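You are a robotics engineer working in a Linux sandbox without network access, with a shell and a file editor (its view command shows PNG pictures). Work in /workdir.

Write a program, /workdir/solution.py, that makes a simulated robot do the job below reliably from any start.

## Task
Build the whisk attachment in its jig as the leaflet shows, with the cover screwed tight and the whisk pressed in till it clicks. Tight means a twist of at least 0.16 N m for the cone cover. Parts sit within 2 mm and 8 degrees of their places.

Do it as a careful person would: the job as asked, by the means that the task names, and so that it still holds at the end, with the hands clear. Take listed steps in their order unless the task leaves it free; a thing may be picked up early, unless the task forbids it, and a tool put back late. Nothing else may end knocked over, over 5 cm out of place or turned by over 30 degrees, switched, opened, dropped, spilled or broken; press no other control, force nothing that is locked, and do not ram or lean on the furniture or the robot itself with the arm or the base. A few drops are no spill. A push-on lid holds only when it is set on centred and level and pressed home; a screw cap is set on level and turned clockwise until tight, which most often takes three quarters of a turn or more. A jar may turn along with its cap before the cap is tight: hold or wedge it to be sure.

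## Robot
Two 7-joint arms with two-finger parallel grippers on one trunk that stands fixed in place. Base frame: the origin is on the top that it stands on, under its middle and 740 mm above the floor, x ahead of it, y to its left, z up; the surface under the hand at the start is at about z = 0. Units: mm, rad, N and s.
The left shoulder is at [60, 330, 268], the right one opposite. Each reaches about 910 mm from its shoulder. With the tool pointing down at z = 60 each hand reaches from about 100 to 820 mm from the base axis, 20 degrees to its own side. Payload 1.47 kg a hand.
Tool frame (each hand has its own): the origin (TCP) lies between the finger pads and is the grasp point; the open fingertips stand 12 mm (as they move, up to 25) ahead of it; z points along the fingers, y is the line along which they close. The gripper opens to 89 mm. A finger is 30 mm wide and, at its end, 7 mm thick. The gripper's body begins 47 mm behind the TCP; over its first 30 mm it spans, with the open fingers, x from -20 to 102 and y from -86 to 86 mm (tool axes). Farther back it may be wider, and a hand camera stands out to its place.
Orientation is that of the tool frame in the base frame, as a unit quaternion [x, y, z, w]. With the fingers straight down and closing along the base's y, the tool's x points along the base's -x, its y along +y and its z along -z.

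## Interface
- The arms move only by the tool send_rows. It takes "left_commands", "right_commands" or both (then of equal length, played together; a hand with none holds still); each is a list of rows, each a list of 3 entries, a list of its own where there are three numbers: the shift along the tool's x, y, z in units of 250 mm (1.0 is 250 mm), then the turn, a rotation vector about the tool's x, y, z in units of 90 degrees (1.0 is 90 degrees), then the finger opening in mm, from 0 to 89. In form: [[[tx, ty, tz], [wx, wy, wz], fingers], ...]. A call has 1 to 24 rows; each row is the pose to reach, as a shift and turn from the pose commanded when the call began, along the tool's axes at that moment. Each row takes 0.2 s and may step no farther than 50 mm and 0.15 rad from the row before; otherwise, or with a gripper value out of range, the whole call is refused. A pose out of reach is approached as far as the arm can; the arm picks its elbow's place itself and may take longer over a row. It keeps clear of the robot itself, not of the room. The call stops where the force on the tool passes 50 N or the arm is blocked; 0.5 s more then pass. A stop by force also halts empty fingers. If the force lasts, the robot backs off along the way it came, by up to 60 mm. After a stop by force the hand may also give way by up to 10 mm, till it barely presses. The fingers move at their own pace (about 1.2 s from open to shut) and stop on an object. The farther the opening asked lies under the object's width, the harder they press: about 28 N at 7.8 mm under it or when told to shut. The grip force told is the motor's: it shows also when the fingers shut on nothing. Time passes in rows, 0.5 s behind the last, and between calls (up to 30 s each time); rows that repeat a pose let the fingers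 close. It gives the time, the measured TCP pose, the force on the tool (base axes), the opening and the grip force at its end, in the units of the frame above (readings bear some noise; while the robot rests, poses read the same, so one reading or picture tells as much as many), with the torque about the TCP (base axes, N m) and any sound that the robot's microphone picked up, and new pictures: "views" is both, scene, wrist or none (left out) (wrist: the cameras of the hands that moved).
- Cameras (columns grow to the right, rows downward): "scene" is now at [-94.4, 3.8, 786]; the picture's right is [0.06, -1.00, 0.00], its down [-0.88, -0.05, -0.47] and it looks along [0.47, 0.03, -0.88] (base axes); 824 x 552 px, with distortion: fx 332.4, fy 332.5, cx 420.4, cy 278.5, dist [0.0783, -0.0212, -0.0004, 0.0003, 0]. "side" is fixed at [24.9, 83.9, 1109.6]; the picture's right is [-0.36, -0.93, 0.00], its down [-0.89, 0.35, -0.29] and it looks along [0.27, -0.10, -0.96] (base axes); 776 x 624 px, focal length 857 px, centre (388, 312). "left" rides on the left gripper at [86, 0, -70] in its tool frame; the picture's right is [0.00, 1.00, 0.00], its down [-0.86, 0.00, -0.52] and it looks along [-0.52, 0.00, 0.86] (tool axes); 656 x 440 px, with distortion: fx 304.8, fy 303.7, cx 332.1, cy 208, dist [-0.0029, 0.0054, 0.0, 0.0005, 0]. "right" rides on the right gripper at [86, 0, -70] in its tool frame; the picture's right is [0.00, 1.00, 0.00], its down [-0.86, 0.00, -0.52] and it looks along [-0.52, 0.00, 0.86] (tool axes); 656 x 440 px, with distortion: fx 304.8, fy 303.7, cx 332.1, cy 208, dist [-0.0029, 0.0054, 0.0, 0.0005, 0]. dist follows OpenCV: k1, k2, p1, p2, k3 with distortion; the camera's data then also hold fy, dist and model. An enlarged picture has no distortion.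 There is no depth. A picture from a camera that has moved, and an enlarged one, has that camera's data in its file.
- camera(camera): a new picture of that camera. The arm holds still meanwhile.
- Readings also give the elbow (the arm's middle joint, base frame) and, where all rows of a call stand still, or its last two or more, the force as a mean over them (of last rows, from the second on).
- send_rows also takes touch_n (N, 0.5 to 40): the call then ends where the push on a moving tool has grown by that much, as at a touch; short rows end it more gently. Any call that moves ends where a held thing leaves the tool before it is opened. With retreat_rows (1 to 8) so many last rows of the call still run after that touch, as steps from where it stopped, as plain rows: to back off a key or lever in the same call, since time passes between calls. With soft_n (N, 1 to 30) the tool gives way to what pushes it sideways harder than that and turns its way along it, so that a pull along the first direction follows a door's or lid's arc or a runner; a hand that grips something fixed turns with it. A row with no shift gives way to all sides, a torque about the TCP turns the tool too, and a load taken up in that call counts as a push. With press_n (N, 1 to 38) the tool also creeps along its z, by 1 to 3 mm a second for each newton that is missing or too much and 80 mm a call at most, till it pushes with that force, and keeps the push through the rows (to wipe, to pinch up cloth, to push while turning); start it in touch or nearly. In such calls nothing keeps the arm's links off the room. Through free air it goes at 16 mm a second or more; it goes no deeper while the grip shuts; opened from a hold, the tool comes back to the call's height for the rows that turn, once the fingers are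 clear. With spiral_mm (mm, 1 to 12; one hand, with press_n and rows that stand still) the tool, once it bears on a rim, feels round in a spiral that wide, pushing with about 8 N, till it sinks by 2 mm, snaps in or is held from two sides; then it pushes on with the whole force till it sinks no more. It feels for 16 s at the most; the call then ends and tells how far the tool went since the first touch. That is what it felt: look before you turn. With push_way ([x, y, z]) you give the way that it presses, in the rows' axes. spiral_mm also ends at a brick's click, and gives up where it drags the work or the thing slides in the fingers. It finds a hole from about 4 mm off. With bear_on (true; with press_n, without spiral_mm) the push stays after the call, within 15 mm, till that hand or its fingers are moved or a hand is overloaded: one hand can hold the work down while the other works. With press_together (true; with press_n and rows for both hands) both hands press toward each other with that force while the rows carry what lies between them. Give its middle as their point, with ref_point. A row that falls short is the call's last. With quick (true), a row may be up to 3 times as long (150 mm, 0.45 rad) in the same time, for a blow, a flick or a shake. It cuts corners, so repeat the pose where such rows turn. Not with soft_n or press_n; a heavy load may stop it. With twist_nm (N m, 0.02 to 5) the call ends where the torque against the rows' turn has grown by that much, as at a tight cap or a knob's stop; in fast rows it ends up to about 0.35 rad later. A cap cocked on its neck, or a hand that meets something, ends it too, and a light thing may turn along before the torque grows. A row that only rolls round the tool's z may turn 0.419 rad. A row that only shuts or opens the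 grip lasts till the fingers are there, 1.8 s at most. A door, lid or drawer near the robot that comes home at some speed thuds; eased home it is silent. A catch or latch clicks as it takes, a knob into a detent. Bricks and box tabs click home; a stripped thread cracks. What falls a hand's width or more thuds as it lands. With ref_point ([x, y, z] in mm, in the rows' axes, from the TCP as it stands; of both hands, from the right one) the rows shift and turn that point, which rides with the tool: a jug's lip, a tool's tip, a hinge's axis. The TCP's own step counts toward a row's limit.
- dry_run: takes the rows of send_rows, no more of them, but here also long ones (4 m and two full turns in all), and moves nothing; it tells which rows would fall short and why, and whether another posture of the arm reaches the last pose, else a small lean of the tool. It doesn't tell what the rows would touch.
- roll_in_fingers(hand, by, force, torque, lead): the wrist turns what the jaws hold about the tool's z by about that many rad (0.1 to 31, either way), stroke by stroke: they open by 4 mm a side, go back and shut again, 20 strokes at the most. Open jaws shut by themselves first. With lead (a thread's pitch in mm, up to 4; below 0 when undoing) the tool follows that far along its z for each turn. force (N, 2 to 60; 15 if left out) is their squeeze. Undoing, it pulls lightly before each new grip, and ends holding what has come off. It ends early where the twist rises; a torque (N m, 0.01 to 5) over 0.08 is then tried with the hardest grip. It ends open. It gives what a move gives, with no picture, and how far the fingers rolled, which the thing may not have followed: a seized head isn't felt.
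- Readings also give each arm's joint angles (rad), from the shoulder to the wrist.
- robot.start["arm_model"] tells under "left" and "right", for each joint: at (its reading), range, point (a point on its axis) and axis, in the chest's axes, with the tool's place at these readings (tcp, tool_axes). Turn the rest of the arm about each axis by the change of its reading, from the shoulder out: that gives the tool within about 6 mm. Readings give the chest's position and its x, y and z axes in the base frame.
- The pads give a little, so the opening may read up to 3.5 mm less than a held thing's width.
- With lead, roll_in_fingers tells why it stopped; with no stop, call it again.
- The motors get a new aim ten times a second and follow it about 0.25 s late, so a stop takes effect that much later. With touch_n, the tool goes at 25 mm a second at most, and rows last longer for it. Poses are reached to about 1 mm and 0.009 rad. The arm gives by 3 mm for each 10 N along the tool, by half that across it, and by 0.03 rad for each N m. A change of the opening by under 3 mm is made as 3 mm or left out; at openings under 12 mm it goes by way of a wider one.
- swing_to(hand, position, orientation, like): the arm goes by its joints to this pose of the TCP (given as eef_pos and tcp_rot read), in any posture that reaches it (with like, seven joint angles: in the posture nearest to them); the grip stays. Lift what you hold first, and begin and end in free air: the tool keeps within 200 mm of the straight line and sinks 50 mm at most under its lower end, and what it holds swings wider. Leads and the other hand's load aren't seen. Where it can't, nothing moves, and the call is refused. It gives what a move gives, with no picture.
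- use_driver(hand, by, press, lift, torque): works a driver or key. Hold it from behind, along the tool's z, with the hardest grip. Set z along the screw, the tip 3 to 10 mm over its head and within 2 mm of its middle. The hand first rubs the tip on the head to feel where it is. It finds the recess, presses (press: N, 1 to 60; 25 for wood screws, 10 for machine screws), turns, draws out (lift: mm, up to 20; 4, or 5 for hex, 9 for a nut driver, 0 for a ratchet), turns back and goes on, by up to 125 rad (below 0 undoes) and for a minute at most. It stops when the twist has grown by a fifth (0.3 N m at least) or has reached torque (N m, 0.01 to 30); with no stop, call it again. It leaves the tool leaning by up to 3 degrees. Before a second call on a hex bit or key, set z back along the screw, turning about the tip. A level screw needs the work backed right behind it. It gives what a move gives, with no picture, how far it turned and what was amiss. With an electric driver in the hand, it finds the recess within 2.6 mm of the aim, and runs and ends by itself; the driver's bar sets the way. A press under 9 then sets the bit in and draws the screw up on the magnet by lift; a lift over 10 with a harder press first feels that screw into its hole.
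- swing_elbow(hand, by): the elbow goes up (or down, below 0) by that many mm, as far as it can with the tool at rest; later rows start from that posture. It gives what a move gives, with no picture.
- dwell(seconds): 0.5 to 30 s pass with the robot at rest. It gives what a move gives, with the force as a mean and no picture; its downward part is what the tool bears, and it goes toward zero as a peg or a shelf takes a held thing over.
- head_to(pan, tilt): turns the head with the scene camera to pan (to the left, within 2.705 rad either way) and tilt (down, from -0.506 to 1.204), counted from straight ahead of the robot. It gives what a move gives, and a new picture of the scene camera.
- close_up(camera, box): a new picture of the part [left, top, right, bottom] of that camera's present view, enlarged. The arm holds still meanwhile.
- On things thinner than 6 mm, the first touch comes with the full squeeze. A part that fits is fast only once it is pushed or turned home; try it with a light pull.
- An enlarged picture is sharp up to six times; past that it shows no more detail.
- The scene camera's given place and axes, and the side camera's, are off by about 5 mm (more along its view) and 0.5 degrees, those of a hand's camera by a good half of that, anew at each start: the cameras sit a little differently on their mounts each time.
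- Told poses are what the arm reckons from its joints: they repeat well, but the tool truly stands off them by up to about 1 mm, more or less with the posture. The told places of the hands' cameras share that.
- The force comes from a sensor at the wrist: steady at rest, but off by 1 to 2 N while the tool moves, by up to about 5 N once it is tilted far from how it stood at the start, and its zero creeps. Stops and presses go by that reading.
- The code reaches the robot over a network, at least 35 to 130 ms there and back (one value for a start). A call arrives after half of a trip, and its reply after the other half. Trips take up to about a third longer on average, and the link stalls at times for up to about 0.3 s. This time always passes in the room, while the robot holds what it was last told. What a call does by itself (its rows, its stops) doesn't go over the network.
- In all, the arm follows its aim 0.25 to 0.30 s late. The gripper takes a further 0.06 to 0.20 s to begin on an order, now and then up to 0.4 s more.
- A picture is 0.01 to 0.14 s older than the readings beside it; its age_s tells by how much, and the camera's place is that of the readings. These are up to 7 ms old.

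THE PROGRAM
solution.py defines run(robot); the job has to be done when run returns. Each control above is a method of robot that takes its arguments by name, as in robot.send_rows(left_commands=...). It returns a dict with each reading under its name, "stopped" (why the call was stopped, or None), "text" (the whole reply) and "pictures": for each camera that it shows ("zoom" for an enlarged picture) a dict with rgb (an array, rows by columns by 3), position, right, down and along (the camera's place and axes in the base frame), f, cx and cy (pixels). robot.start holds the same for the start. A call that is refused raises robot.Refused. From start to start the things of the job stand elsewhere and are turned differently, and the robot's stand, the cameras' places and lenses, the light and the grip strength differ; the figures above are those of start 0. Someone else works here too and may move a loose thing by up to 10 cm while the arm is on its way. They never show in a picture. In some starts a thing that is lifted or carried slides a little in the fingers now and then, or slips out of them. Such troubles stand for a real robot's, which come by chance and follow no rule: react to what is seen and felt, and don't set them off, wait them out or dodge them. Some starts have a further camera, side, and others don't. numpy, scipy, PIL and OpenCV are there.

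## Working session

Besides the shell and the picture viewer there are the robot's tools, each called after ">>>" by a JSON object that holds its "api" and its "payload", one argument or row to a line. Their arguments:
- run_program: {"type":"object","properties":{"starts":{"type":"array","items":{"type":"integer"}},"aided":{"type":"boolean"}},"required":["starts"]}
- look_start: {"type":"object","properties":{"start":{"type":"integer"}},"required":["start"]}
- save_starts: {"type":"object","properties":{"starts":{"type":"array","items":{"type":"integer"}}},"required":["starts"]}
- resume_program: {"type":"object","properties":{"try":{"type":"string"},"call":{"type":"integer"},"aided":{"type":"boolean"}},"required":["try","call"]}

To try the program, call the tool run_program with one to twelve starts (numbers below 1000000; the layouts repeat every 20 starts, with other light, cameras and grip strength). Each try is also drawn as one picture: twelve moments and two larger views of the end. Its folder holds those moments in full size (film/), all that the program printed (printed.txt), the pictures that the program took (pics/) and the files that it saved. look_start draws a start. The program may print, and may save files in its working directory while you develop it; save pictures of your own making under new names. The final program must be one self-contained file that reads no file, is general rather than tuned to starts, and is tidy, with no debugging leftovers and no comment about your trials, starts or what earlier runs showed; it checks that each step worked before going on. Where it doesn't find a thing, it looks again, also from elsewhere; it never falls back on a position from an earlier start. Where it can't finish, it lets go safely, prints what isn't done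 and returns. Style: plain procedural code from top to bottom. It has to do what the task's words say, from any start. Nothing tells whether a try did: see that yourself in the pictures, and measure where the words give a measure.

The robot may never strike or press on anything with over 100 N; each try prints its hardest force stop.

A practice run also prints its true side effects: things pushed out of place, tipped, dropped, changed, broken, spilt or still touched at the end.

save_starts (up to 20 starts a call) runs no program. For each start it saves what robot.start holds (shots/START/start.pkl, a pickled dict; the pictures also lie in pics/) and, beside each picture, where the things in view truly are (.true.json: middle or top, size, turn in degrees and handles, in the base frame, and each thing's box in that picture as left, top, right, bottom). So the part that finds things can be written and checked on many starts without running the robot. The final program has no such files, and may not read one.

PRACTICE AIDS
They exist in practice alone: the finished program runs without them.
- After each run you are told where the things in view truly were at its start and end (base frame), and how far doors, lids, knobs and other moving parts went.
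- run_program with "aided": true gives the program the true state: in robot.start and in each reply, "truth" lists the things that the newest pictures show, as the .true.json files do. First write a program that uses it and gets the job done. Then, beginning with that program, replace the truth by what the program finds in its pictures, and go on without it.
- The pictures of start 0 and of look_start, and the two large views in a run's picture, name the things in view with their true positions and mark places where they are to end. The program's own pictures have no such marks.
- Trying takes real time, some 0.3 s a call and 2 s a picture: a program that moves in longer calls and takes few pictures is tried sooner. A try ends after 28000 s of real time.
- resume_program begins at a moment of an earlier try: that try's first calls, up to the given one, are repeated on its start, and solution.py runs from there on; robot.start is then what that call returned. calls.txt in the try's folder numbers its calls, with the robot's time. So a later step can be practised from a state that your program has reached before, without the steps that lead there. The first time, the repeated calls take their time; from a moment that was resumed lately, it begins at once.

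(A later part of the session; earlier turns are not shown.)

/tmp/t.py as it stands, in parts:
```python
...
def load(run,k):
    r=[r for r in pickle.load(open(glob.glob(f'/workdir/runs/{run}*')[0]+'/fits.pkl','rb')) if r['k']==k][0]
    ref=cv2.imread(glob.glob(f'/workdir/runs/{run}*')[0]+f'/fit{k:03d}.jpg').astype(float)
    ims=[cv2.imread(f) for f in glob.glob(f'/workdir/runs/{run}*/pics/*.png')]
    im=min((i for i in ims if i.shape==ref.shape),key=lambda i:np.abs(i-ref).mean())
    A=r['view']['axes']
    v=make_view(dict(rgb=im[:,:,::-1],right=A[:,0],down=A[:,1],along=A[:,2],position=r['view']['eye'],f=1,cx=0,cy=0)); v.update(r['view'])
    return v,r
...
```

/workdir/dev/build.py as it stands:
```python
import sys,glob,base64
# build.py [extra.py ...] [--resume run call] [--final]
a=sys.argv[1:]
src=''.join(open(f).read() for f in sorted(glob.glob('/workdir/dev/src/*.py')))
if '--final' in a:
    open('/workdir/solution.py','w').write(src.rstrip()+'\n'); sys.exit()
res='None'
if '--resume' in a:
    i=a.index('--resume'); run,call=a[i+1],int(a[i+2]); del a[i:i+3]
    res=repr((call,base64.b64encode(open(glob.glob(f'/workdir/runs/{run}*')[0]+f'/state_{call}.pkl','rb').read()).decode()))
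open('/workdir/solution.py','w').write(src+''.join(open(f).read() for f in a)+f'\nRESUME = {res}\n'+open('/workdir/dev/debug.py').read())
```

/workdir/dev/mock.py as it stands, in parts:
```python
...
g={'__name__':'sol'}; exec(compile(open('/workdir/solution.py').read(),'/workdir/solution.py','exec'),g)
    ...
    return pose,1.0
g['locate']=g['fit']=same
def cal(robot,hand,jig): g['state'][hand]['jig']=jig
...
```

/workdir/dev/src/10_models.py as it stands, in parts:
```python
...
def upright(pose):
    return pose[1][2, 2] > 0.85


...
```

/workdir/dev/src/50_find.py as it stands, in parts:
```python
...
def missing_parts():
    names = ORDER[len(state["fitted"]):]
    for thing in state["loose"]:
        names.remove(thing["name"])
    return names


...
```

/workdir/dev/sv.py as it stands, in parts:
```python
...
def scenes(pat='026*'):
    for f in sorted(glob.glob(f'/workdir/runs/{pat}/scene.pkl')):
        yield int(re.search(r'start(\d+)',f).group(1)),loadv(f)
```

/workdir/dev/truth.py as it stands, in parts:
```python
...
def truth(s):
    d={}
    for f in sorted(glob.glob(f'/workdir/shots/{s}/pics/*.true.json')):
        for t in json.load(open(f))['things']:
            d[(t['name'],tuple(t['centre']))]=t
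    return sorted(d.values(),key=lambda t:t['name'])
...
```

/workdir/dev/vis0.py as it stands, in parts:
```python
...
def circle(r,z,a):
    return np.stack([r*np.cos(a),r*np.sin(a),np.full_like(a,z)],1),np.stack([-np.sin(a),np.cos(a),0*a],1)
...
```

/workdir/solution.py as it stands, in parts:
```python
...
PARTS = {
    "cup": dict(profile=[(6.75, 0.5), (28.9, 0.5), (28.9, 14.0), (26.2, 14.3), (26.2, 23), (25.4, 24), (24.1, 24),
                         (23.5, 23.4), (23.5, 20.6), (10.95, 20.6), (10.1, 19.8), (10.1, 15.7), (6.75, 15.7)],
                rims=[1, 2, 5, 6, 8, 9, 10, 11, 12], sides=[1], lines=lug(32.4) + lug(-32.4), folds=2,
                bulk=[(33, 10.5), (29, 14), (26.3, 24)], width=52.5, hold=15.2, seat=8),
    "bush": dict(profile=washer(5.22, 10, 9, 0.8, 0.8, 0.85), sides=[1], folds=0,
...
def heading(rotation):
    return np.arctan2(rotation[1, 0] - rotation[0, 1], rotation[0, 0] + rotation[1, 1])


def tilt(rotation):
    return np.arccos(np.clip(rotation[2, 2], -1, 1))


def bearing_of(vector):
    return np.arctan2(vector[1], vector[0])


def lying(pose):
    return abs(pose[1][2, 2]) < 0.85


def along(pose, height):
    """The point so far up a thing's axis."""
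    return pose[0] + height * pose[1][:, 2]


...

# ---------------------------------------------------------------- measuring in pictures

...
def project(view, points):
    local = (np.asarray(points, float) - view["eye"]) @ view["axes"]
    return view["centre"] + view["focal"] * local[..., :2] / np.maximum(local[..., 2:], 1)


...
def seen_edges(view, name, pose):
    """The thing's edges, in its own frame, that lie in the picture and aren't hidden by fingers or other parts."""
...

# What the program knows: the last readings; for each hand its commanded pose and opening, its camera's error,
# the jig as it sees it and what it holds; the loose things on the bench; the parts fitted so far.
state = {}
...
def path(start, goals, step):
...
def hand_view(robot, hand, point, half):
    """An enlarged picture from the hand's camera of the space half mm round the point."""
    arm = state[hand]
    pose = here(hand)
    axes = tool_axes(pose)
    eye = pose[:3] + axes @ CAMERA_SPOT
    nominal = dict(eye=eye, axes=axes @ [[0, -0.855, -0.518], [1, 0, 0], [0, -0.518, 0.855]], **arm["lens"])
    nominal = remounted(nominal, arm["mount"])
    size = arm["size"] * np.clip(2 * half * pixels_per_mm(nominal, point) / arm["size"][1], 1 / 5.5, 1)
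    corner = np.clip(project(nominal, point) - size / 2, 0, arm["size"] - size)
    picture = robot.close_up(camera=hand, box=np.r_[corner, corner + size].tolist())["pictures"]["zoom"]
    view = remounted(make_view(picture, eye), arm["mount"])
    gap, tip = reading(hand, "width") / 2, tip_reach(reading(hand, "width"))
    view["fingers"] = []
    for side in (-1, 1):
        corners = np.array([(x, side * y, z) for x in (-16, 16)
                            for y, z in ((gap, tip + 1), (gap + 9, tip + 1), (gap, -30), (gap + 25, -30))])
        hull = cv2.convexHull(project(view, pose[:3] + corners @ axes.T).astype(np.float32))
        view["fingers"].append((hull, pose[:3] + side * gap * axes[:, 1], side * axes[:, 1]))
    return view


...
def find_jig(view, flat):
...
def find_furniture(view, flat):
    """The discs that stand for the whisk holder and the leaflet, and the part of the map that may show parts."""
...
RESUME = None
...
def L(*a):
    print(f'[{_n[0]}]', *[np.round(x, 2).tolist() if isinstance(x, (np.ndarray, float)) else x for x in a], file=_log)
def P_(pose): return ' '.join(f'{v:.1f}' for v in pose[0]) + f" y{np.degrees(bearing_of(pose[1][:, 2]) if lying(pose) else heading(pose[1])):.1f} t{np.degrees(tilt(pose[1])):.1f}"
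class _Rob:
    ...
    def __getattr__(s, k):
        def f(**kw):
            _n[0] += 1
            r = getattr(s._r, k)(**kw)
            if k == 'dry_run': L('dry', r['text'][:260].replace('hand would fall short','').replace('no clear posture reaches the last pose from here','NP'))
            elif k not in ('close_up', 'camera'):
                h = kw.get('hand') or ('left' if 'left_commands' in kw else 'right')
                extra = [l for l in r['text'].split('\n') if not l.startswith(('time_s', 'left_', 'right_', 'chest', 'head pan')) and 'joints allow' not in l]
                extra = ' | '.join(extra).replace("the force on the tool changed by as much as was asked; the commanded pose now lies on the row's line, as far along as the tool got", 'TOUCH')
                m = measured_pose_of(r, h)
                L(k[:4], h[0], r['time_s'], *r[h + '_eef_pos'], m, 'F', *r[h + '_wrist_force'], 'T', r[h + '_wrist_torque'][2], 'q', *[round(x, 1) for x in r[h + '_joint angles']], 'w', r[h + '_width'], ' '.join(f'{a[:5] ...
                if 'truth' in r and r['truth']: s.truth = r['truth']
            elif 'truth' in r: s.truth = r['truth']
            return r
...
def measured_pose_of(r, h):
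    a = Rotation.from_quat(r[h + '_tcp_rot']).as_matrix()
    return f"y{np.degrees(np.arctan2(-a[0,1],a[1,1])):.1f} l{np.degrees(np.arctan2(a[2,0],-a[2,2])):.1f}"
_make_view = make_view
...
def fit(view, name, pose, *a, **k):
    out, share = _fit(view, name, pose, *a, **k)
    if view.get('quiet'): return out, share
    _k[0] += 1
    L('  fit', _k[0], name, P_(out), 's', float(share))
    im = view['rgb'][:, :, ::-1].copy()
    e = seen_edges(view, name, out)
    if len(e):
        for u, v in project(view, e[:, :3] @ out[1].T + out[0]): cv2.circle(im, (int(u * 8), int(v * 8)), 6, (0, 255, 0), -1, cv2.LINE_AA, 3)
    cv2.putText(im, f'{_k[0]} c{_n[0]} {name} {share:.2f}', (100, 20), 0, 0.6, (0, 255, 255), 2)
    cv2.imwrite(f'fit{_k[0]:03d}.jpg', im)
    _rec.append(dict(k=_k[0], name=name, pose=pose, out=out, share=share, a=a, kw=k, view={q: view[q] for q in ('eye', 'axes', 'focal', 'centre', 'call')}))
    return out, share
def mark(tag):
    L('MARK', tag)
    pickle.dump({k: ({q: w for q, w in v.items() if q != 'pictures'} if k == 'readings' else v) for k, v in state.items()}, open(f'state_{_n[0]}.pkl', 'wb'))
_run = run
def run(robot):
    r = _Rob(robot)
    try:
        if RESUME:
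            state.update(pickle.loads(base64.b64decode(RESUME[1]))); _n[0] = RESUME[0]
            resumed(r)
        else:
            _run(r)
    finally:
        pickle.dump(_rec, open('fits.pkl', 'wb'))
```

```bash
cd /workdir && cat > dev/debug.py <<'EOF'

# ======== dev wrapper
import pickle, time, base64, traceback
_log = open('log.txt', 'w', buffering=1); _n = [0]; _rec = []; _quiet = [0]
def L(*a):
    print(f'[{_n[0]}]', *[np.round(x, 2).tolist() if isinstance(x, (np.ndarray, float)) else x for x in a], file=_log)
def P_(pose): return ' '.join(f'{v:.1f}' for v in pose[0]) + f" y{np.degrees(bearing_of(pose[1][:, 2]) if lying(pose) else heading(pose[1])):.1f} t{np.degrees(tilt(pose[1])):.1f}"
class _Rob:
    def __init__(s, r): s._r = r; s.start = r.start; s.Refused = r.Refused
    def __getattr__(s, k):
        def f(**kw):
            _n[0] += 1
            try: r = getattr(s._r, k)(**kw)
            except s.Refused as e:
                L('REFUSED', k, str(e)[:300]); raise
            if k == 'dry_run': L('dry', r['text'][:200].replace('hand would fall short','').replace('no clear posture reaches the last pose from here','NP'))
            elif k not in ('close_up', 'camera'):
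                h = kw.get('hand') or ('left' if 'left_commands' in kw else 'right')
                extra = [l for l in r['text'].split('\n') if not l.startswith(('time_s', 'left_', 'right_', 'chest', 'head pan')) and 'joints allow' not in l]
                extra = ' | '.join(extra).replace("the force on the tool changed by as much as was asked; the commanded pose now lies on the row's line, as far along as the tool got", 'TOUCH')
                m = measured_pose_of(r, h)
                L(k[:4], h[0], r['time_s'], *r[h + '_eef_pos'], m, 'F', *r[h + '_wrist_force'], 'T', r[h + '_wrist_torque'][2], 'q', *[round(x, 1) for x in r[h + '_joint angles']], 'g', r[h + '_grasp_force'], 'w', r[h + '_width'], ' '.join(f'{a[:5]}={b}' for a, b in kw.items() if isinstance(b, (int, float))), extra)
            return r
        return f
def measured_pose_of(r, h):
    a = Rotation.from_quat(r[h + '_tcp_rot']).as_matrix()
    return f"y{np.degrees(np.arctan2(-a[0,1],a[1,1])):.1f} l{np.degrees(np.arctan2(a[2,0],-a[2,2])):.1f}"
_make_view = make_view
def make_view(picture, position=None):
    v = _make_view(picture, position); v['call'] = _n[0]; return v
_k = [0]
def _show(view, name, pose, out, share, a=(), k={}, tag='fit'):
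    _k[0] += 1
    L('  ' + tag, _k[0], name, P_(out), 's', float(share))
    im = view['rgb'][:, :, ::-1].copy()
    e = seen_edges(view, name, out)
    if len(e):
        for u, v in project(view, e[:, :3] @ out[1].T + out[0]): cv2.circle(im, (int(u * 8), int(v * 8)), 6, (0, 255, 0), -1, cv2.LINE_AA, 3)
    cv2.putText(im, f'{_k[0]} c{_n[0]} {name} {share:.2f}', (100, 20), 0, 0.6, (0, 255, 255), 2)
    cv2.imwrite(f'fit{_k[0]:03d}.jpg', im)
    _rec.append(dict(k=_k[0], name=name, pose=pose, out=out, share=share, a=a, kw=k, view={q: view[q] for q in ('eye', 'axes', 'focal', 'centre', 'call', 'fingers', 'solids', 'bench') if q in view}))
_fit = fit
def fit(view, name, pose, *a, **k):
    out, share = _fit(view, name, pose, *a, **k)
    if not _quiet[0] and view['rgb'].shape[1] < 2000: _show(view, name, pose, out, share, a, k)
    return out, share
_search = search
def search(view, name, spot, radius, slant):
    _quiet[0] += 1
    try: merit, pose = _search(view, name, spot, radius, slant)
    finally: _quiet[0] -= 1
    if view['rgb'].shape[1] < 2000: _show(view, name, pose, pose, merit, (spot, radius, slant), {}, 'srch')
    return merit, pose
_search_whisk = search_whisk
def search_whisk(view, *a):
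    merit, pose = _search_whisk(view, *a)
    if view['rgb'].shape[1] < 2000: L('  srchw', P_(pose), float(merit))
    return merit, pose
_note_parts = note_parts
def note_parts(view, flat, free):
    t0 = time.process_time(); had = len(state['loose'])
    _note_parts(view, flat, free)
    im = view['rgb'][:, :, ::-1].copy()
    for t in state['loose']:
        e = seen_edges(view, t['name'], t['pose'])
        for u, v in project(view, e[:, :3] @ t['pose'][1].T + t['pose'][0]): cv2.circle(im, (int(u * 8), int(v * 8)), 5, (0, 255, 0), -1, cv2.LINE_AA, 3)
        cv2.putText(im, t['name'], tuple(int(x) for x in project(view, t['pose'][0]) + [15, 25]), 0, 0.7, (0, 255, 255), 2)
    cv2.imwrite(f'wide{_n[0]:04d}.jpg', im, [1, 80])
    pickle.dump(dict({q: w for q, w in view.items() if q not in ('image', 'fields')}, state={k: v for k, v in state.items() if k not in ('readings', 'plain')}, had=had), open(f'wide{_n[0]:04d}.pkl', 'wb'))
    L('NOTED', f'{time.process_time() - t0:.0f}s', '; '.join(f"{t['name']} {t['pose'][0][0]:.0f} {t['pose'][0][1]:.0f}" + ('' if upright(t['pose']) else f" T{np.degrees(tilt(t['pose'][1])):.0f}") for t in state['loose'][had:]), 'MISSING', missing_parts())
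def _traced(name):
    inner = globals()[name]
    def outer(*a, **k):
        L('>>', name, *[x['name'] if isinstance(x, dict) else x for x in a[1:] if isinstance(x, (str, dict, float, int))])
        return inner(*a, **k)
    globals()[name] = outer
for _f in 'survey look_around take put_down line_up screw_cover insert_whisk press_whisk_from_above sits_already finish'.split(): _traced(_f)
def mark(tag):
    L('MARK', tag)
    pickle.dump({k: ({q: w for q, w in v.items() if q != 'pictures'} if k == 'readings' else np.uint8(np.minimum(v, 255)) if k == 'plain' else v) for k, v in state.items()}, open(f'state_{_n[0]}.pkl', 'wb'))
_next_step = next_step
def next_step(robot):
    try: _next_step(robot)
    except (Trouble, robot.Refused) as e:
        L('TROUBLE', str(e)[:300]); raise
    mark(f"{len(state['fitted'])} fitted")
_run = run
def run(robot):
    r = _Rob(robot)
    try:
        if RESUME:
            import zlib
            state.update(pickle.loads(zlib.decompress(base64.b64decode(RESUME[1])))); _n[0] = RESUME[0]
            globals().get('resumed', work)(r)
        else:
            _run(r)
    except Exception:
        L('CRASH', traceback.format_exc()); raise
    finally:
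        pickle.dump(_rec, open('fits.pkl', 'wb'))
EOF
python - <<'EOF'
p='/workdir/dev/build.py'; s=open(p).read()
s=s.replace("import sys,glob,base64","import sys,glob,base64,zlib").replace("base64.b64encode(open(glob.glob(f'/workdir/runs/{run}*')[0]+f'/state_{call}.pkl','rb').read())","base64.b64encode(zlib.compress(open(glob.glob(f'/workdir/runs/{run}*')[0]+f'/state_{call}.pkl','rb').read()))")
open(p,'w').write(s)
EOF
cat > dev/t_scene.py <<'EOF'
import sys; sys.path.insert(0,'/workdir/dev'); from sv import *
import collections
sel=[int(a) for a in sys.argv[1:]]
for S,v in list(scenes('026*'))+list(scenes('029*')):
    if sel and S not in sel: continue
    t0=time.time(); T=[t for t in truth(S%20) if t['name'] in NAMES]
    state.clear(); state.update({'fitted':[],'loose':[],'looked in vain':[]}); state['jig']=find_jig(v); state['furniture'],flat,free=find_furniture(v,state['jig'])
    note_parts(v,flat,free); things=state['loose']
    def err(n,p): return min(np.linalg.norm(along(p,PARTS[n]['height']/2)[:2]-t['centre'][:2]) for t in T+[dict(name=k,centre=np.array([999.,999])) for k in NAMES] if NAMES[t['name']]==n)
    bad=[(t['name'],along(t['pose'],0).round().tolist(),round(np.degrees(tilt(t['pose'][1])))) for t in things if err(t['name'],t['pose'])>24 or (t['name']!='whisk' and not upright(t['pose']))]
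    print(S,round(time.time()-t0),'s bad',bad,'miss',missing_parts(),'furn',len(state['furniture']),flush=True)
    pickle.dump(dict(state,plain=cv2.distanceTransform(cv2.medianBlur(free * np.uint8((np.abs(flat.mean(2)) < 0.4) & (np.ptp(flat, axis=2) < 0.2)), 5), cv2.DIST_L2, 3)),open(f'/workdir/tmp/surv{S%20}.pkl','wb'))
EOF
export OMP_NUM_THREADS=1; python dev/build.py && python -m py_compile solution.py && (python -m pyflakes solution.py 2>&1 | head); (python dev/t_scene.py 23 24 27 28 29 32 33 36 21 22 > tmp/a.txt 2>&1 &) ; python dev/t_scene.py 26 30 31 34 35 38 39 40 45 57; sleep 5; cat tmp/a.txt
```

```text
python3.13: No module named pyflakes
26 14 s bad [] miss [] furn 742
30 10 s bad [] miss [] furn 742
31 12 s bad [] miss [] furn 742
34 24 s bad [] miss ['carrier', 'planet'] furn 742
35 12 s bad [] miss [] furn 742
38 10 s bad [] miss [] furn 742
39 9 s bad [] miss [] furn 742
40 9 s bad [] miss [] furn 742
45 12 s bad [] miss [] furn 742
57 15 s bad [] miss ['bearing'] furn 742
23 12 s bad [] miss [] furn 742
24 10 s bad [] miss [] furn 742
27 12 s bad [] miss [] furn 742
28 11 s bad [('carrier', [252.0, 403.0, -0.0], 0)] miss [] furn 742
29 15 s bad [] miss [] furn 742
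32 15 s bad [] miss [] furn 742
33 11 s bad [] miss [] furn 742
36 9 s bad [] miss [] furn 742
21 10 s bad [] miss [] furn 742
22 9 s bad [] miss [] furn 742
```

```bash
cd /workdir && cat > dev/mock_extra.py <<'EOF'
_first=[True]
def msurvey(robot):
    st=g['state']
    for hand in g['SIDE']: g['park'](robot,hand,g['READY'])
    if _first[0]:
        sv=pickle.load(open(f'/workdir/tmp/surv{S}.pkl','rb'))
        for k in ('loose','jig','furniture','plain'): st[k]=sv[k]
        for h in g['SIDE']: st[h]['jig']=st['jig']
        _first[0]=False
    else:
        inv={v:k for k,v in MN.items()}
        for n in g['missing_parts']():
            for t in truth(S):
                if t['name']==inv[n] and all(np.linalg.norm(o['pose'][0][:2]-t['centre'][:2])>15 for o in st['loose']) and n in g['missing_parts']():
                    st['loose'].append(dict(name=n,pose=g['resting'](n,np.array(t['centre']),0,np.pi/2)))
    st['surveyed']=True
MN = {'gearbox cup': 'cup', 'wide bush': 'bush', 'sun pinion': 'sun pinion', 'planet carrier': 'carrier', 'planet gear': 'planet', 'ring gear': 'ring gear', 'output spindle': 'spindle', 'spacer': 'spacer', 'spindle bearing': 'bearing', 'cone cover': 'cover', 'splash seal': 'seal', 'balloon whisk': 'whisk'}
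g['survey']=msurvey
def minspect(robot,hand,thing): g['_last'][0]=thing['name']
g['inspect']=minspect
_cg=g['choose_grasp']
def mcg(robot,thing):
    h,p,o=_cg(robot,thing); ch=g['grasp_choices'](thing)[0]
    if abs(p[4])>0.01 or ch[1]<6 or g['arm_room'](h,p)<50: print('   ',thing['name'],h,np.round(p,2).tolist(),'gap',round(ch[1],1),'room',round(g['arm_room'](h,p)))
    return h,p,o
g['choose_grasp']=mcg
_fp=g['free_place']
def mfp(robot,hand):
    p=_fp(robot,hand); print('    put',g['state'][hand]['held']['name'],hand,np.round(p,2).tolist()); return p
g['free_place']=mfp
_roll=g['roll']
def mroll(robot,hand,angle,rate,opening,**o):
    r=_roll(robot,hand,angle,rate,opening,**o)
    if rate==0.04: g['state']['readings'][hand+'_wrist_torque']=[0,0,0.25]
    return 'twist' if g['state']['turned']>9 and opening==0 else r
g['roll']=mroll
g['press']=lambda robot,hand,force: force>20
EOF
sed -i "s/g\['locate'\]=g\['fit'\]=same/g['locate']=g['fit']=same/" dev/mock.py
export OMP_NUM_THREADS=1; for s in 0 1 2 3; do echo "== $s"; timeout 200 python dev/mock.py $s 2>&1 | tail -20; done
```

```text
== 0
    cup right [170.9, -12.99, 37.61, -0.71, 0.0] gap 99.0 room 45
    cover right [236.62, 316.84, 32.37, -1.2, 0.0] gap 99.0 room 42
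Done: the cover is tight and the whisk has clicked in.
== 1
    bush left [269.12, 269.25, 30.68, 0.67, 0.0] gap 18.7 room 23
    spindle right [147.7, 175.85, 47.06, 0.13, 0.0] gap 99.0 room 42
    whisk left [503.0, 15.84, 27.15, 0.59, 0.0] gap 2.9 room 182
Done: the cover is tight and the whisk has clicked in.
== 2
    cup right [202.04, 217.9, 37.73, 0.45, 0.0] gap 69.9 room 46
    spindle right [223.58, -175.65, 47.13, -0.49, 0.0] gap 86.4 room 30
    put whisk right [315.71, -177.25, 32.48, -0.87, -0.0]
    seal left [129.06, 241.54, 30.43, 2.07, -0.4] gap 99.0 room 13
    put seal left [259.58, 124.51, 30.4, 0.86, -0.4]
Done: the cover is tight and the whisk has clicked in.
== 3
    put whisk left [184.01, -111.7, 33.09, 0.42, 0.07]
    cup right [153.0, 207.04, 37.65, 0.21, 0.0] gap 76.8 room 19
    planet right [219.73, -175.45, 30.66, -0.18, 0.0] gap 35.1 room 27
    bearing right [140.89, -263.74, 30.42, -2.45, -0.4] gap 54.5 room 6
    put bearing right [335.04, -324.38, 30.39, -1.64, -0.4]
    cover left [100.53, 53.53, 32.41, 3.3, 0.0] gap 79.6 room 39
Done: the cover is tight and the whisk has clicked in.
```

```bash
cd /workdir && export OMP_NUM_THREADS=1; (for s in 4 5 6 7 8 9 10 11; do echo "== $s"; timeout 200 python dev/mock.py $s 2>&1 | tail -12; done > tmp/a.txt &) ; for s in 12 13 14 15 16 17 18 19; do echo "== $s"; timeout 200 python dev/mock.py $s 2>&1 | tail -12; done; sleep 10; cat tmp/a.txt
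```

```text
== 12
    planet right [284.69, -329.26, 30.66, -0.66, 0.0] gap 16.0 room 30
    planet right [187.43, -286.22, 32.57, -3.59, -0.4] gap 22.3 room 19
    put planet right [234.59, -99.63, 32.6, -0.74, -0.4]
    put whisk right [257.18, -14.09, 32.5, -0.37, -0.0]
Done: the cover is tight and the whisk has clicked in.
== 13
    whisk right [367.7, -45.25, 34.56, -3.38, 0.0] gap -1.3 room 224
    whisk right [367.7, -45.25, 34.56, -3.38, 0.0] gap -1.3 room 224
Looking again: the fingers have no room at the whisk
    whisk right [367.7, -45.25, 34.56, -3.38, 0.0] gap -1.3 room 224
    whisk right [367.7, -45.25, 34.56, -3.38, 0.0] gap -1.3 room 224
    whisk right [367.7, -45.25, 34.56, -3.38, 0.0] gap -1.3 room 224
Looking again: the fingers have no room at the whisk
    whisk right [367.7, -45.25, 34.56, -3.38, 0.0] gap -1.3 room 224
    whisk right [367.7, -45.25, 34.56, -3.38, 0.0] gap -1.3 room 224
    whisk right [367.7, -45.25, 34.56, -3.38, 0.0] gap -1.3 room 224
Looking again: the fingers have no room at the whisk
Not done: fit the cup, fit the bush, fit the sun pinion, fit the carrier, fit the planet, fit the planet, fit the planet, fit the ring gear, fit the spindle, fit the spacer, fit the bearing, fit the cover, fit the seal, fit the whisk, screw the cover tight, click the whisk in
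== 14
    whisk right [410.29, -100.48, 30.42, -4.45, 0.4] gap 2.6 room 263
    put whisk right [420.12, -397.49, 35.82, -5.06, 0.4]
    cup right [184.7, 244.8, 37.64, 0.33, 0.0] gap 55.8 room 16
    sun pinion right [135.65, -13.02, 45.18, -1.18, 0.0] gap 36.8 room 40
    carrier left [81.0, 36.0, 27.6, 3.14, 0.0] gap 38.0 room 14
    planet right [203.87, -142.42, 30.66, -0.39, 0.0] gap 37.3 room 41
    planet left [166.8, -198.52, 30.66, -0.14, 0.0] gap 34.2 room 34
    ring gear right [252.01, 331.42, 31.28, -0.97, 0.0] gap 71.2 room 36
    bearing left [107.78, -187.49, 27.16, 0.23, 0.0] gap 99.0 room 15
Done: the cover is tight and the whisk has clicked in.
== 15
    bush left [140.0, 92.77, 30.69, -0.13, 0.0] gap 99.0 room 48
    sun pinion right [267.39, -237.15, 45.18, -0.57, 0.0] gap 99.0 room 32
    carrier right [195.16, 255.72, 27.62, -1.63, 0.0] gap 70.2 room 19
    bearing right [259.27, -352.51, 27.16, -0.43, 0.0] gap 99.0 room 6
Done: the cover is tight and the whisk has clicked in.
== 16
    bush left [100.3, 51.62, 30.69, 3.18, 0.0] gap 39.0 room 37
    planet left [179.35, 257.15, 32.57, 1.94, -0.4] gap 15.5 room 29
    put planet left [309.75, 174.5, 32.6, 1.1, -0.4]
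    bearing left [231.16, -310.61, 27.17, 1.17, 0.0] gap 48.8 room 37
    cover left [256.46, 235.43, 32.43, 0.43, 0.0] gap 95.6 room 23
    whisk right [228.25, -220.78, 27.15, -2.72, 0.0] gap 99.0 room 6
Done: the cover is tight and the whisk has clicked in.
== 17
    put whisk right [185.82, 62.08, 34.17, -0.46, 0.14]
    cup left [119.61, 218.99, 39.85, 2.11, -0.4] gap 14.0 room 27
    put cup left [334.92, 350.49, 39.71, 1.73, -0.4]
    bush right [69.52, -116.6, 30.68, -0.17, 0.0] gap 33.3 room 19
    sun pinion left [115.12, -168.7, 45.18, 0.09, 0.0] gap 19.6 room 35
    carrier right [148.96, -117.93, 27.54, -0.3, 0.0] gap 59.1 room 35
    planet right [224.36, -187.37, 30.66, -0.51, 0.0] gap 49.5 room 23
    planet right [189.05, -312.53, 32.57, -2.9, -0.4] gap 20.5 room 31
    put planet right [335.16, -374.38, 32.6, -1.82, -0.4]
    spindle right [206.25, -369.9, 49.01, -2.77, -0.4] gap 99.0 room 41
    put spindle right [335.21, -399.4, 49.02, -1.91, -0.4]
Done: the cover is tight and the whisk has clicked in.
== 18
Done: the cover is tight and the whisk has clicked in.
== 19
Looking again: no hand reaches the whisk
Looking again: no hand reaches the whisk
Looking again: no hand reaches the whisk
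Looking again: no hand reaches the whisk
Looking again: no hand reaches the whisk
Looking again: no hand reaches the whisk
Looking again: no hand reaches the whisk
Looking again: no hand reaches the whisk
Looking again: no hand reaches the whisk
Looking again: no hand reaches the whisk
Looking again: no hand reaches the whisk
Not done: fit the whisk, click the whisk in
== 4
    bush right [84.97, -59.0, 30.69, -3.33, 0.0] gap 99.0 room 28
    spacer left [189.39, -192.54, 27.2, -0.03, 0.0] gap 99.0 room 45
    cover right [253.18, 334.93, 32.39, -0.89, 0.0] gap 99.0 room 33
Done: the cover is tight and the whisk has clicked in.
== 5
    cup left [141.86, 28.24, 37.63, 1.06, 0.0] gap 48.2 room 44
    bush left [220.77, 174.1, 30.68, 0.49, 0.0] gap 74.9 room 29
    carrier right [144.58, -129.52, 27.54, -0.86, 0.0] gap 33.3 room 23
    spacer left [248.61, -324.3, 27.19, 0.94, 0.0] gap 74.4 room 44
    cover right [224.65, -163.01, 32.25, -0.97, 0.0] gap 70.8 room 40
Done: the cover is tight and the whisk has clicked in.
== 6
    planet right [519.89, -319.34, 30.66, -1.68, 0.0] gap -5.4 room 265
    planet right [519.89, -319.34, 30.66, -1.68, 0.0] gap -5.4 room 265
Looking again: the fingers have no room at the planet
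    planet right [519.89, -319.34, 30.66, -1.68, 0.0] gap -5.4 room 265
    planet right [519.89, -319.34, 30.66, -1.68, 0.0] gap -5.4 room 265
    planet right [519.89, -319.34, 30.66, -1.68, 0.0] gap -5.4 room 265
Looking again: the fingers have no room at the planet
    planet right [519.89, -319.34, 30.66, -1.68, 0.0] gap -5.4 room 265
    planet right [519.89, -319.34, 30.66, -1.68, 0.0] gap -5.4 room 265
    planet right [519.89, -319.34, 30.66, -1.68, 0.0] gap -5.4 room 265
Looking again: the fingers have no room at the planet
Not done: fit the planet, fit the planet, fit the ring gear, fit the spindle, fit the spacer, fit the bearing, fit the cover, fit the seal, fit the whisk, screw the cover tight, click the whisk in
== 7
Looking again: no hand reaches the sun pinion
Looking again: no hand reaches the sun pinion
Looking again: no hand reaches the sun pinion
Looking again: no hand reaches the sun pinion
Looking again: no hand reaches the sun pinion
Looking again: no hand reaches the sun pinion
Looking again: no hand reaches the sun pinion
Looking again: no hand reaches the sun pinion
Looking again: no hand reaches the sun pinion
Looking again: no hand reaches the sun pinion
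Looking again: no hand reaches the sun pinion
Not done: fit the sun pinion, fit the carrier, fit the planet, fit the planet, fit the planet, fit the ring gear, fit the spindle, fit the spacer, fit the bearing, fit the cover, fit the seal, fit the whisk, screw the cover tight, click the whisk in
== 8
    whisk right [514.2, -227.4, 27.15, -5.02, 0.0] gap -0.3 room 259
    whisk right [514.2, -227.4, 27.15, -5.02, 0.0] gap -0.3 room 259
Looking again: the fingers have no room at the whisk
    whisk right [514.2, -227.4, 27.15, -5.02, 0.0] gap -0.3 room 259
    whisk right [514.2, -227.4, 27.15, -5.02, 0.0] gap -0.3 room 259
    whisk right [514.2, -227.4, 27.15, -5.02, 0.0] gap -0.3 room 259
Looking again: the fingers have no room at the whisk
    whisk right [514.2, -227.4, 27.15, -5.02, 0.0] gap -0.3 room 259
    whisk right [514.2, -227.4, 27.15, -5.02, 0.0] gap -0.3 room 259
    whisk right [514.2, -227.4, 27.15, -5.02, 0.0] gap -0.3 room 259
Looking again: the fingers have no room at the whisk
Not done: fit the whisk, click the whisk in
== 9
    cup left [156.21, 116.26, 37.66, 0.42, 0.0] gap 91.7 room 39
    bush left [174.93, 15.55, 30.69, 0.25, 0.0] gap 20.2 room 41
    ring gear right [178.35, -144.95, 31.38, -0.89, 0.0] gap 42.2 room 25
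Done: the cover is tight and the whisk has clicked in.
== 10
    ring gear right [178.44, 1.69, 31.37, -0.58, 0.0] gap 86.9 room 48
    spindle left [224.19, 223.5, 47.13, 0.67, 0.0] gap 30.9 room 1
    whisk right [363.63, -85.66, 27.15, -3.09, 0.0] gap 4.6 room 195
Done: the cover is tight and the whisk has clicked in.
== 11
```

```bash
cd /workdir && sleep 45; tail -12 tmp/a.txt
```

```text
Done: the cover is tight and the whisk has clicked in.
== 10
    ring gear right [178.44, 1.69, 31.37, -0.58, 0.0] gap 86.9 room 48
    spindle left [224.19, 223.5, 47.13, 0.67, 0.0] gap 30.9 room 1
    whisk right [363.63, -85.66, 27.15, -3.09, 0.0] gap 4.6 room 195
Done: the cover is tight and the whisk has clicked in.
== 11
    cup left [271.77, 297.98, 37.74, 0.53, 0.0] gap 99.0 room 19
    sun pinion right [114.77, -210.99, 47.09, -2.0, -0.4] gap 47.3 room 32
    put sun pinion right [334.93, -274.41, 47.1, -1.46, -0.4]
    whisk left [174.68, -198.62, 27.15, 3.49, 0.0] gap 99.0 room 39
Done: the cover is tight and the whisk has clicked in.
```

>>> {"api": "run_program", "payload": {
  "starts": [100,101,102,105,115,118]
}}

```text
start 100: the program ran to its end; ended at 2359 s after 1483 calls; force stops 0; side effects: none; picture: runs/030_start100/film.png
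truly, at the start (base frame, mm): gearbox cup middle [160.0, -28.0, 12.0], turned -45.0 degrees; wide bush middle [462.0, 75.0, 4.0], turned -163.0 degrees; sun pinion middle [327.0, -235.0, 15.0], turned -82.0 degrees; planet carrier middle [359.0, 106.0, 11.0], turned -119.0 degrees; planet gear middle [468.0, -50.0, 5.0], turned -40.0 degrees; planet gear middle [296.0, -136.0, 5.0], turned 113.0 degrees; planet gear middle [281.0, 22.0, 5.0], turned 93.0 degrees; ring gear middle [319.0, 199.0, 9.0], turned -178.0 degrees; output spindle middle [414.0, -417.0, 20.0], turned -125.0 degrees; spacer middle [372.0, -224.0, 4.0], turned 25.0 degrees; spindle bearing middle [235.0, -124.0, 4.0], turned -3.0 degrees; cone cover middle [225.0, 302.0, 26.0], turned -8.0 degrees; splash seal middle [335.0, 258.0, 4.0], turned -2.0 degrees; balloon whisk middle [539.0, -338.0, 16.0], turned 64.0 degrees; leaflet middle [626.0, -1.0, 133.0], turned -92.0 degrees; whisk holder middle [450.0, -250.0, 8.0], turned -90.0 degrees
truly, at the end (base frame, mm): gearbox cup middle [380.0, -50.0, 20.0], turned -91.0 degrees; wide bush middle [380.0, -50.0, 28.0], turned -162.0 degrees; sun pinion middle [380.0, -50.0, 32.0], turned -79.0 degrees; planet carrier middle [380.0, -50.0, 40.0], turned -129.0 degrees; planet gear middle [383.0, -37.0, 42.0], turned -60.0 degrees; planet gear middle [390.0, -59.0, 42.0], turned 29.0 degrees; planet gear middle [368.0, -55.0, 42.0], turned 159.0 degrees; ring gear middle [380.0, -50.0, 38.0], turned 176.0 degrees; output spindle middle [381.0, -50.0, 67.0], turned -129.0 degrees; spacer middle [380.0, -50.0, 59.0], turned 11.0 degrees; spindle bearing middle [380.0, -50.0, 67.0], turned -18.0 degrees; cone cover middle [380.0, -50.0, 50.0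], turned 31.0 degrees; splash seal middle [379.0, -51.0, 87.0], turned -6.0 degrees; balloon whisk middle [287.0, -166.0, 15.0], turned -123.0 degrees; whisk holder middle [450.0, -250.0, 8.0], turned -90.0 degrees
Looking again: the ring gear slipped out of the fingers
Looking again: the seal isn't in its place
Looking again: the seal is nowhere to be seen
Looking again: the seal is nowhere to be seen
Looking again: the seal is nowhere to be seen
Looking again: the seal is nowhere to be seen
Looking again: the seal is nowhere to be seen
Looking again: the seal is nowhere to be seen
Looking again: the seal is nowhere to be seen
Looking again: the seal is nowhere to be seen
Looking again: the seal is nowhere to be seen
Looking again: the seal is nowhere to be seen
Looking again: the seal is nowhere to be seen
Looking again: the seal is nowhere to be seen
Not done: fit the seal, fit the whisk, click the whisk in

start 101: the program ran to its end; ended at 2309 s after 1579 calls; force stops 0; side effects: none; picture: runs/030_start101/film.png
truly, at the start (base frame, mm): gearbox cup middle [363.0, 392.0, 12.0], turned 92.0 degrees; wide bush middle [269.0, 265.0, 4.0], turned 97.0 degrees; sun pinion middle [277.0, -167.0, 15.0], turned -82.0 degrees; planet carrier middle [450.0, 150.0, 11.0], turned 101.0 degrees; planet gear middle [277.0, 204.0, 5.0], turned -97.0 degrees; planet gear middle [286.0, 149.0, 5.0], turned -78.0 degrees; planet gear middle [327.0, 172.0, 5.0], turned -171.0 degrees; ring gear middle [474.0, 73.0, 9.0], turned 127.0 degrees; output spindle middle [146.0, 172.0, 20.0], turned 132.0 degrees; spacer middle [292.0, -28.0, 4.0], turned 6.0 degrees; spindle bearing middle [287.0, 52.0, 4.0], turned -168.0 degrees; cone cover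 middle [341.0, 225.0, 26.0], turned 2.0 degrees; splash seal middle [185.0, -17.0, 4.0], turned -27.0 degrees; balloon whisk middle [459.0, -20.0, 15.0], turned 106.0 degrees; leaflet middle [624.0, 70.0, 133.0], turned -90.0 degrees; whisk holder middle [450.0, -150.0, 8.0], turned -90.0 degrees
truly, at the end (base frame, mm): gearbox cup middle [380.0, 50.0, 20.0], turned 89.0 degrees; wide bush middle [380.0, 49.0, 28.0], turned 89.0 degrees; sun pinion middle [380.0, 50.0, 32.0], turned -90.0 degrees; planet carrier middle [380.0, 50.0, 40.0], turned 89.0 degrees; planet gear middle [367.0, 50.0, 42.0], turned -90.0 degrees; planet gear middle [386.0, 39.0, 42.0], turned -65.0 degrees; planet gear middle [387.0, 62.0, 42.0], turned 129.0 degrees; ring gear middle [380.0, 50.0, 38.0], turned 120.0 degrees; output spindle middle [380.0, 50.0, 67.0], turned 90.0 degrees; spacer middle [380.0, 51.0, 59.0], turned 13.0 degrees; spindle bearing middle [380.0, 50.0, 67.0], turned -167.0 degrees; cone cover middle [380.0, 50.0, 50.0], turned 4.0 degrees; splash seal middle [378.0, 51.0, 87.0], turned -36.0 degrees; balloon whisk middle [302.0, -126.0, 15.0], turned 114.0 degrees
Looking again: the seal isn't in its place
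Looking again: the seal is nowhere to be seen
Looking again: the seal is nowhere to be seen
Looking again: the seal is nowhere to be seen
Looking again: the seal is nowhere to be seen
Looking again: the seal is nowhere to be seen
Looking again: the seal is nowhere to be seen
Looking again: the seal is nowhere to be seen
Looking again: the seal is nowhere to be seen
Looking again: the seal is nowhere to be seen
Looking again: the seal is nowhere to be seen
Looking again: the seal is nowhere to be seen
Looking again: the seal is nowhere to be seen
Looking again: the seal is nowhere to be seen
Not done: fit the seal, fit the whisk, click the whisk in

start 102: the program ran to its end; ended at 1941 s after 1123 calls; force stops 0; side effects: none; picture: runs/030_start102/film.png
truly, at the start (base frame, mm): gearbox cup middle [198.0, 217.0, 12.0], turned -90.0 degrees; wide bush middle [186.0, 54.0, 4.0], turned 87.0 degrees; sun pinion middle [272.0, 46.0, 15.0], turned -145.0 degrees; planet carrier middle [451.0, 190.0, 11.0], turned 77.0 degrees; planet gear middle [460.0, 117.0, 5.0], turned -28.0 degrees; planet gear middle [473.0, -49.0, 5.0], turned -128.0 degrees; planet gear middle [279.0, -63.0, 5.0], turned 38.0 degrees; ring gear middle [296.0, 257.0, 9.0], turned -164.0 degrees; output spindle middle [217.0, -174.0, 20.0], turned 88.0 degrees; spacer middle [459.0, 81.0, 4.0], turned 24.0 degrees; spindle bearing middle [362.0, -97.0, 4.0], turned 165.0 degrees; cone cover middle [355.0, 355.0, 26.0], turned 147.0 degrees; splash seal middle [125.0, 242.0, 4.0], turned 154.0 degrees; balloon whisk middle [339.0, -204.0, 15.0], turned 165.0 degrees; leaflet middle [632.0, 13.0, 133.0], turned -90.0 degrees; whisk holder middle [450.0, -200.0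, 8.0], turned -90.0 degrees
truly, at the end (base frame, mm): gearbox cup middle [380.0, 0.0, 20.0], turned -90.0 degrees; wide bush middle [380.0, 0.0, 28.0], turned 82.0 degrees; sun pinion middle [256.0, 5.0, 8.0], turned 1.0 degrees; planet carrier middle [451.0, 190.0, 11.0], turned 77.0 degrees; planet gear middle [460.0, 117.0, 5.0], turned -28.0 degrees; planet gear middle [473.0, -49.0, 5.0], turned -128.0 degrees; planet gear middle [279.0, -63.0, 5.0], turned 38.0 degrees; ring gear middle [296.0, 257.0, 9.0], turned -164.0 degrees; output spindle middle [217.0, -174.0, 20.0], turned 88.0 degrees; spacer middle [459.0, 81.0, 4.0], turned 24.0 degrees; spindle bearing middle [362.0, -97.0, 4.0], turned 165.0 degrees; cone cover middle [355.0, 355.0, 26.0], turned 147.0 degrees; splash seal middle [125.0, 242.0, 4.0], turned 154.0 degrees; balloon whisk middle [224.0, 71.0, 15.0], turned -109.0 degrees; whisk holder middle [450.0, -200.0, 8.0], turned -90.0 degrees
Looking again: the cup doesn't go in
Looking again: the sun pinion slipped out of the fingers
Looking again: the sun pinion isn't where it was seen
Looking again: no hand reaches the sun pinion
Looking again: the sun pinion is nowhere to be seen
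Looking again: the sun pinion is nowhere to be seen
Looking again: the sun pinion isn't where it was seen
Looking again: the sun pinion is nowhere to be seen
Looking again: the sun pinion is nowhere to be seen
Looking again: the sun pinion is nowhere to be seen
Looking again: the sun pinion is nowhere to be seen
Looking again: the sun pinion is nowhere to be seen
Looking again: no hand reaches the sun pinion
Looking again: the sun pinion is nowhere to be seen
Not done: fit the sun pinion, fit the carrier, fit the planet, fit the planet, fit the planet, fit the ring gear, fit the spindle, fit the spacer, fit the bearing, fit the cover, fit the seal, fit the whisk, screw the cover tight, click the whisk in

start 105: the program ran to its end; ended at 574 s after 325 calls; force stops 0; side effects: none; picture: runs/030_start105/film.png
truly, at the start (base frame, mm): gearbox cup middle [149.0, 31.0, 12.0], turned 2.0 degrees; wide bush middle [229.0, 178.0, 4.0], turned -176.0 degrees; sun pinion middle [334.0, -347.0, 15.0], turned 149.0 degrees; planet carrier middle [151.0, -128.0, 11.0], turned 30.0 degrees; planet gear middle [437.0, -343.0, 5.0], turned -62.0 degrees; planet gear middle [518.0, -266.0, 5.0], turned -175.0 degrees; planet gear middle [452.0, -375.0, 5.0], turned 90.0 degrees; ring gear middle [252.0, -14.0, 9.0], turned 172.0 degrees; output spindle middle [637.0, -396.0, 20.0], turned -33.0 degrees; spacer middle [255.0, -323.0, 4.0], turned 112.0 degrees; spindle bearing middle [338.0, -255.0, 4.0], turned -112.0 degrees; cone cover middle [232.0, -162.0, 26.0], turned 126.0 degrees; splash seal middle [304.0, 20.0, 4.0], turned 31.0 degrees; balloon whisk middle [342.0, -483.0, 15.0], turned -177.0 degrees; leaflet middle [555.0, 39.0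, 133.0], turned -41.0 degrees; whisk holder middle [601.0, -247.0, 8.0], turned -45.0 degrees
truly, at the end (base frame, mm): gearbox cup middle [410.0, -155.0, 20.0], turned -46.0 degrees; wide bush middle [410.0, -155.0, 28.0], turned -174.0 degrees; sun pinion middle [410.0, -155.0, 32.0], turned 153.0 degrees; planet carrier middle [410.0, -155.0, 40.0], turned 29.0 degrees; planet gear middle [423.0, -156.0, 42.0], turned -80.0 degrees; planet gear middle [403.0, -144.0, 42.0], turned -156.0 degrees; planet gear middle [403.0, -166.0, 42.0], turned 59.0 degrees; ring gear middle [410.0, -155.0, 38.0], turned 171.0 degrees; output spindle middle [410.0, -156.0, 67.0], turned 28.0 degrees; spacer middle [410.0, -155.0, 59.0], turned 104.0 degrees; spindle bearing middle [410.0, -155.0, 67.0], turned -117.0 degrees; cone cover middle [410.0, -155.0, 50.0], turned 133.0 degrees; splash seal middle [409.0, -155.0, 80.0], turned 23.0 degrees; balloon whisk middle [410.0, -156.0, 154.0], turned -66.0 degrees
Looking again: the bush slipped out of the fingers
Looking again: the seal isn't to be seen in the fingers
Done: the cover is tight and the whisk has clicked in.

start 115: the program ran to its end; ended at 2365 s after 1526 calls; force stops 0; side effects: none; picture: runs/030_start115/film.png
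truly, at the start (base frame, mm): gearbox cup middle [351.0, 101.0, 12.0], turned 154.0 degrees; wide bush middle [145.0, 89.0, 4.0], turned -46.0 degrees; sun pinion middle [271.0, -239.0, 15.0], turned 42.0 degrees; planet carrier middle [200.0, 250.0, 11.0], turned 133.0 degrees; planet gear middle [301.0, -139.0, 5.0], turned 143.0 degrees; planet gear middle [471.0, -60.0, 5.0], turned -102.0 degrees; planet gear middle [346.0, -167.0, 5.0], turned 151.0 degrees; ring gear middle [222.0, -60.0, 9.0], turned 168.0 degrees; output spindle middle [379.0, -334.0, 20.0], turned 60.0 degrees; spacer middle [277.0, 17.0, 4.0], turned -161.0 degrees; spindle bearing middle [263.0, -353.0, 4.0], turned -143.0 degrees; cone cover middle [336.0, 288.0, 26.0], turned -143.0 degrees; splash seal middle [331.0, 206.0, 4.0], turned -157.0 degrees; balloon whisk middle [480.0, -424.0, 15.0], turned 44.0 degrees; leaflet middle [623.0, -76.0, 133.0], turned -87.0 degrees; whisk holder middle [450.0, -250.0, 8.0], turned -90.0 degrees
truly, at the end (base frame, mm): gearbox cup middle [380.0, -50.0, 20.0], turned 89.0 degrees; wide bush middle [380.0, -50.0, 28.0], turned -31.0 degrees; sun pinion middle [380.0, -51.0, 32.0], turned 51.0 degrees; planet carrier middle [380.0, -51.0, 40.0], turned 86.0 degrees; planet gear middle [385.0, -63.0, 42.0], turned 170.0 degrees; ring gear middle [380.0, -51.0, 38.0], turned 169.0 degrees; output spindle middle [380.0, -51.0, 67.0], turned 86.0 degrees; spacer middle [380.0, -51.0, 59.0], turned -168.0 degrees; spindle bearing middle [380.0, -51.0, 67.0], turned -138.0 degrees; cone cover middle [380.0, -50.0, 50.0], turned -148.0 degrees; splash seal middle [379.0, -52.0, 87.0], turned -156.0 degrees; balloon whisk middle [339.0, -251.0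, 15.0], turned -147.0 degrees; whisk holder middle [450.0, -250.0, 8.0], turned -90.0 degrees
Looking again: the fingers didn't shut on the bush
Looking again: the seal isn't in its place
Looking again: the seal is nowhere to be seen
Looking again: the seal is nowhere to be seen
Looking again: the seal is nowhere to be seen
Looking again: the seal is nowhere to be seen
Looking again: the seal is nowhere to be seen
Looking again: the seal is nowhere to be seen
Looking again: the seal is nowhere to be seen
Looking again: the seal is nowhere to be seen
Looking again: the seal is nowhere to be seen
Looking again: the seal is nowhere to be seen
Looking again: the seal is nowhere to be seen
Looking again: the seal is nowhere to be seen
Not done: fit the seal, fit the whisk, click the whisk in

start 118: the program ran to its end; ended at 2362 s after 1586 calls; force stops 0; side effects: none; picture: runs/030_start118/film.png
truly, at the start (base frame, mm): gearbox cup middle [436.0, 118.0, 12.0], turned -160.0 degrees; wide bush middle [340.0, -186.0, 4.0], turned 43.0 degrees; sun pinion middle [456.0, -93.0, 15.0], turned -46.0 degrees; planet carrier middle [346.0, 117.0, 11.0], turned 64.0 degrees; planet gear middle [201.0, 77.0, 5.0], turned -55.0 degrees; planet gear middle [265.0, 22.0, 5.0], turned 112.0 degrees; planet gear middle [376.0, -123.0, 5.0], turned 91.0 degrees; ring gear middle [320.0, 397.0, 9.0], turned 142.0 degrees; output spindle middle [276.0, -101.0, 20.0], turned 86.0 degrees; spacer middle [230.0, -47.0, 4.0], turned -106.0 degrees; spindle bearing middle [490.0, -10.0, 4.0], turned -85.0 degrees; cone cover middle [298.0, 235.0, 26.0], turned -150.0 degrees; splash seal middle [282.0, 61.0, 4.0], turned 25.0 degrees; balloon whisk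 middle [265.0, -365.0, 15.0], turned -106.0 degrees; whisk holder middle [450.0, -200.0, 8.0], turned -90.0 degrees; leaflet middle [628.0, 17.0, 133.0], turned -89.0 degrees
truly, at the end (base frame, mm): gearbox cup middle [380.0, 0.0, 20.0], turned -91.0 degrees; wide bush middle [380.0, 0.0, 28.0], turned 45.0 degrees; sun pinion middle [380.0, 0.0, 32.0], turned -45.0 degrees; planet carrier middle [380.0, 0.0, 40.0], turned 66.0 degrees; planet gear middle [382.0, -14.0, 42.0], turned -27.0 degrees; planet gear middle [391.0, 8.0, 42.0], turned 61.0 degrees; planet gear middle [368.0, 5.0, 42.0], turned 25.0 degrees; ring gear middle [380.0, 0.0, 38.0], turned 141.0 degrees; output spindle middle [380.0, 0.0, 67.0], turned 67.0 degrees; spacer middle [380.0, 1.0, 59.0], turned -105.0 degrees; spindle bearing middle [380.0, 0.0, 67.0], turned -73.0 degrees; cone cover middle [380.0, 0.0, 50.0], turned -134.0 degrees; splash seal middle [379.0, -2.0, 87.0], turned 36.0 degrees; balloon whisk middle [327.0, -299.0, 15.0], turned -157.0 degrees; whisk holder middle [450.0, -200.0, 8.0], turned -90.0 degrees
Looking again: the seal isn't in its place
Looking again: the seal is nowhere to be seen
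Looking again: the seal is nowhere to be seen
Looking again: the seal is nowhere to be seen
Looking again: the seal is nowhere to be seen
Looking again: the seal is nowhere to be seen
Looking again: the seal is nowhere to be seen
Looking again: the seal is nowhere to be seen
Looking again: the seal is nowhere to be seen
Looking again: the seal is nowhere to be seen
Looking again: the seal is nowhere to be seen
Looking again: the seal is nowhere to be seen
Looking again: the seal is nowhere to be seen
Looking again: the seal is nowhere to be seen
Not done: fit the seal, fit the whisk, click the whisk in
```

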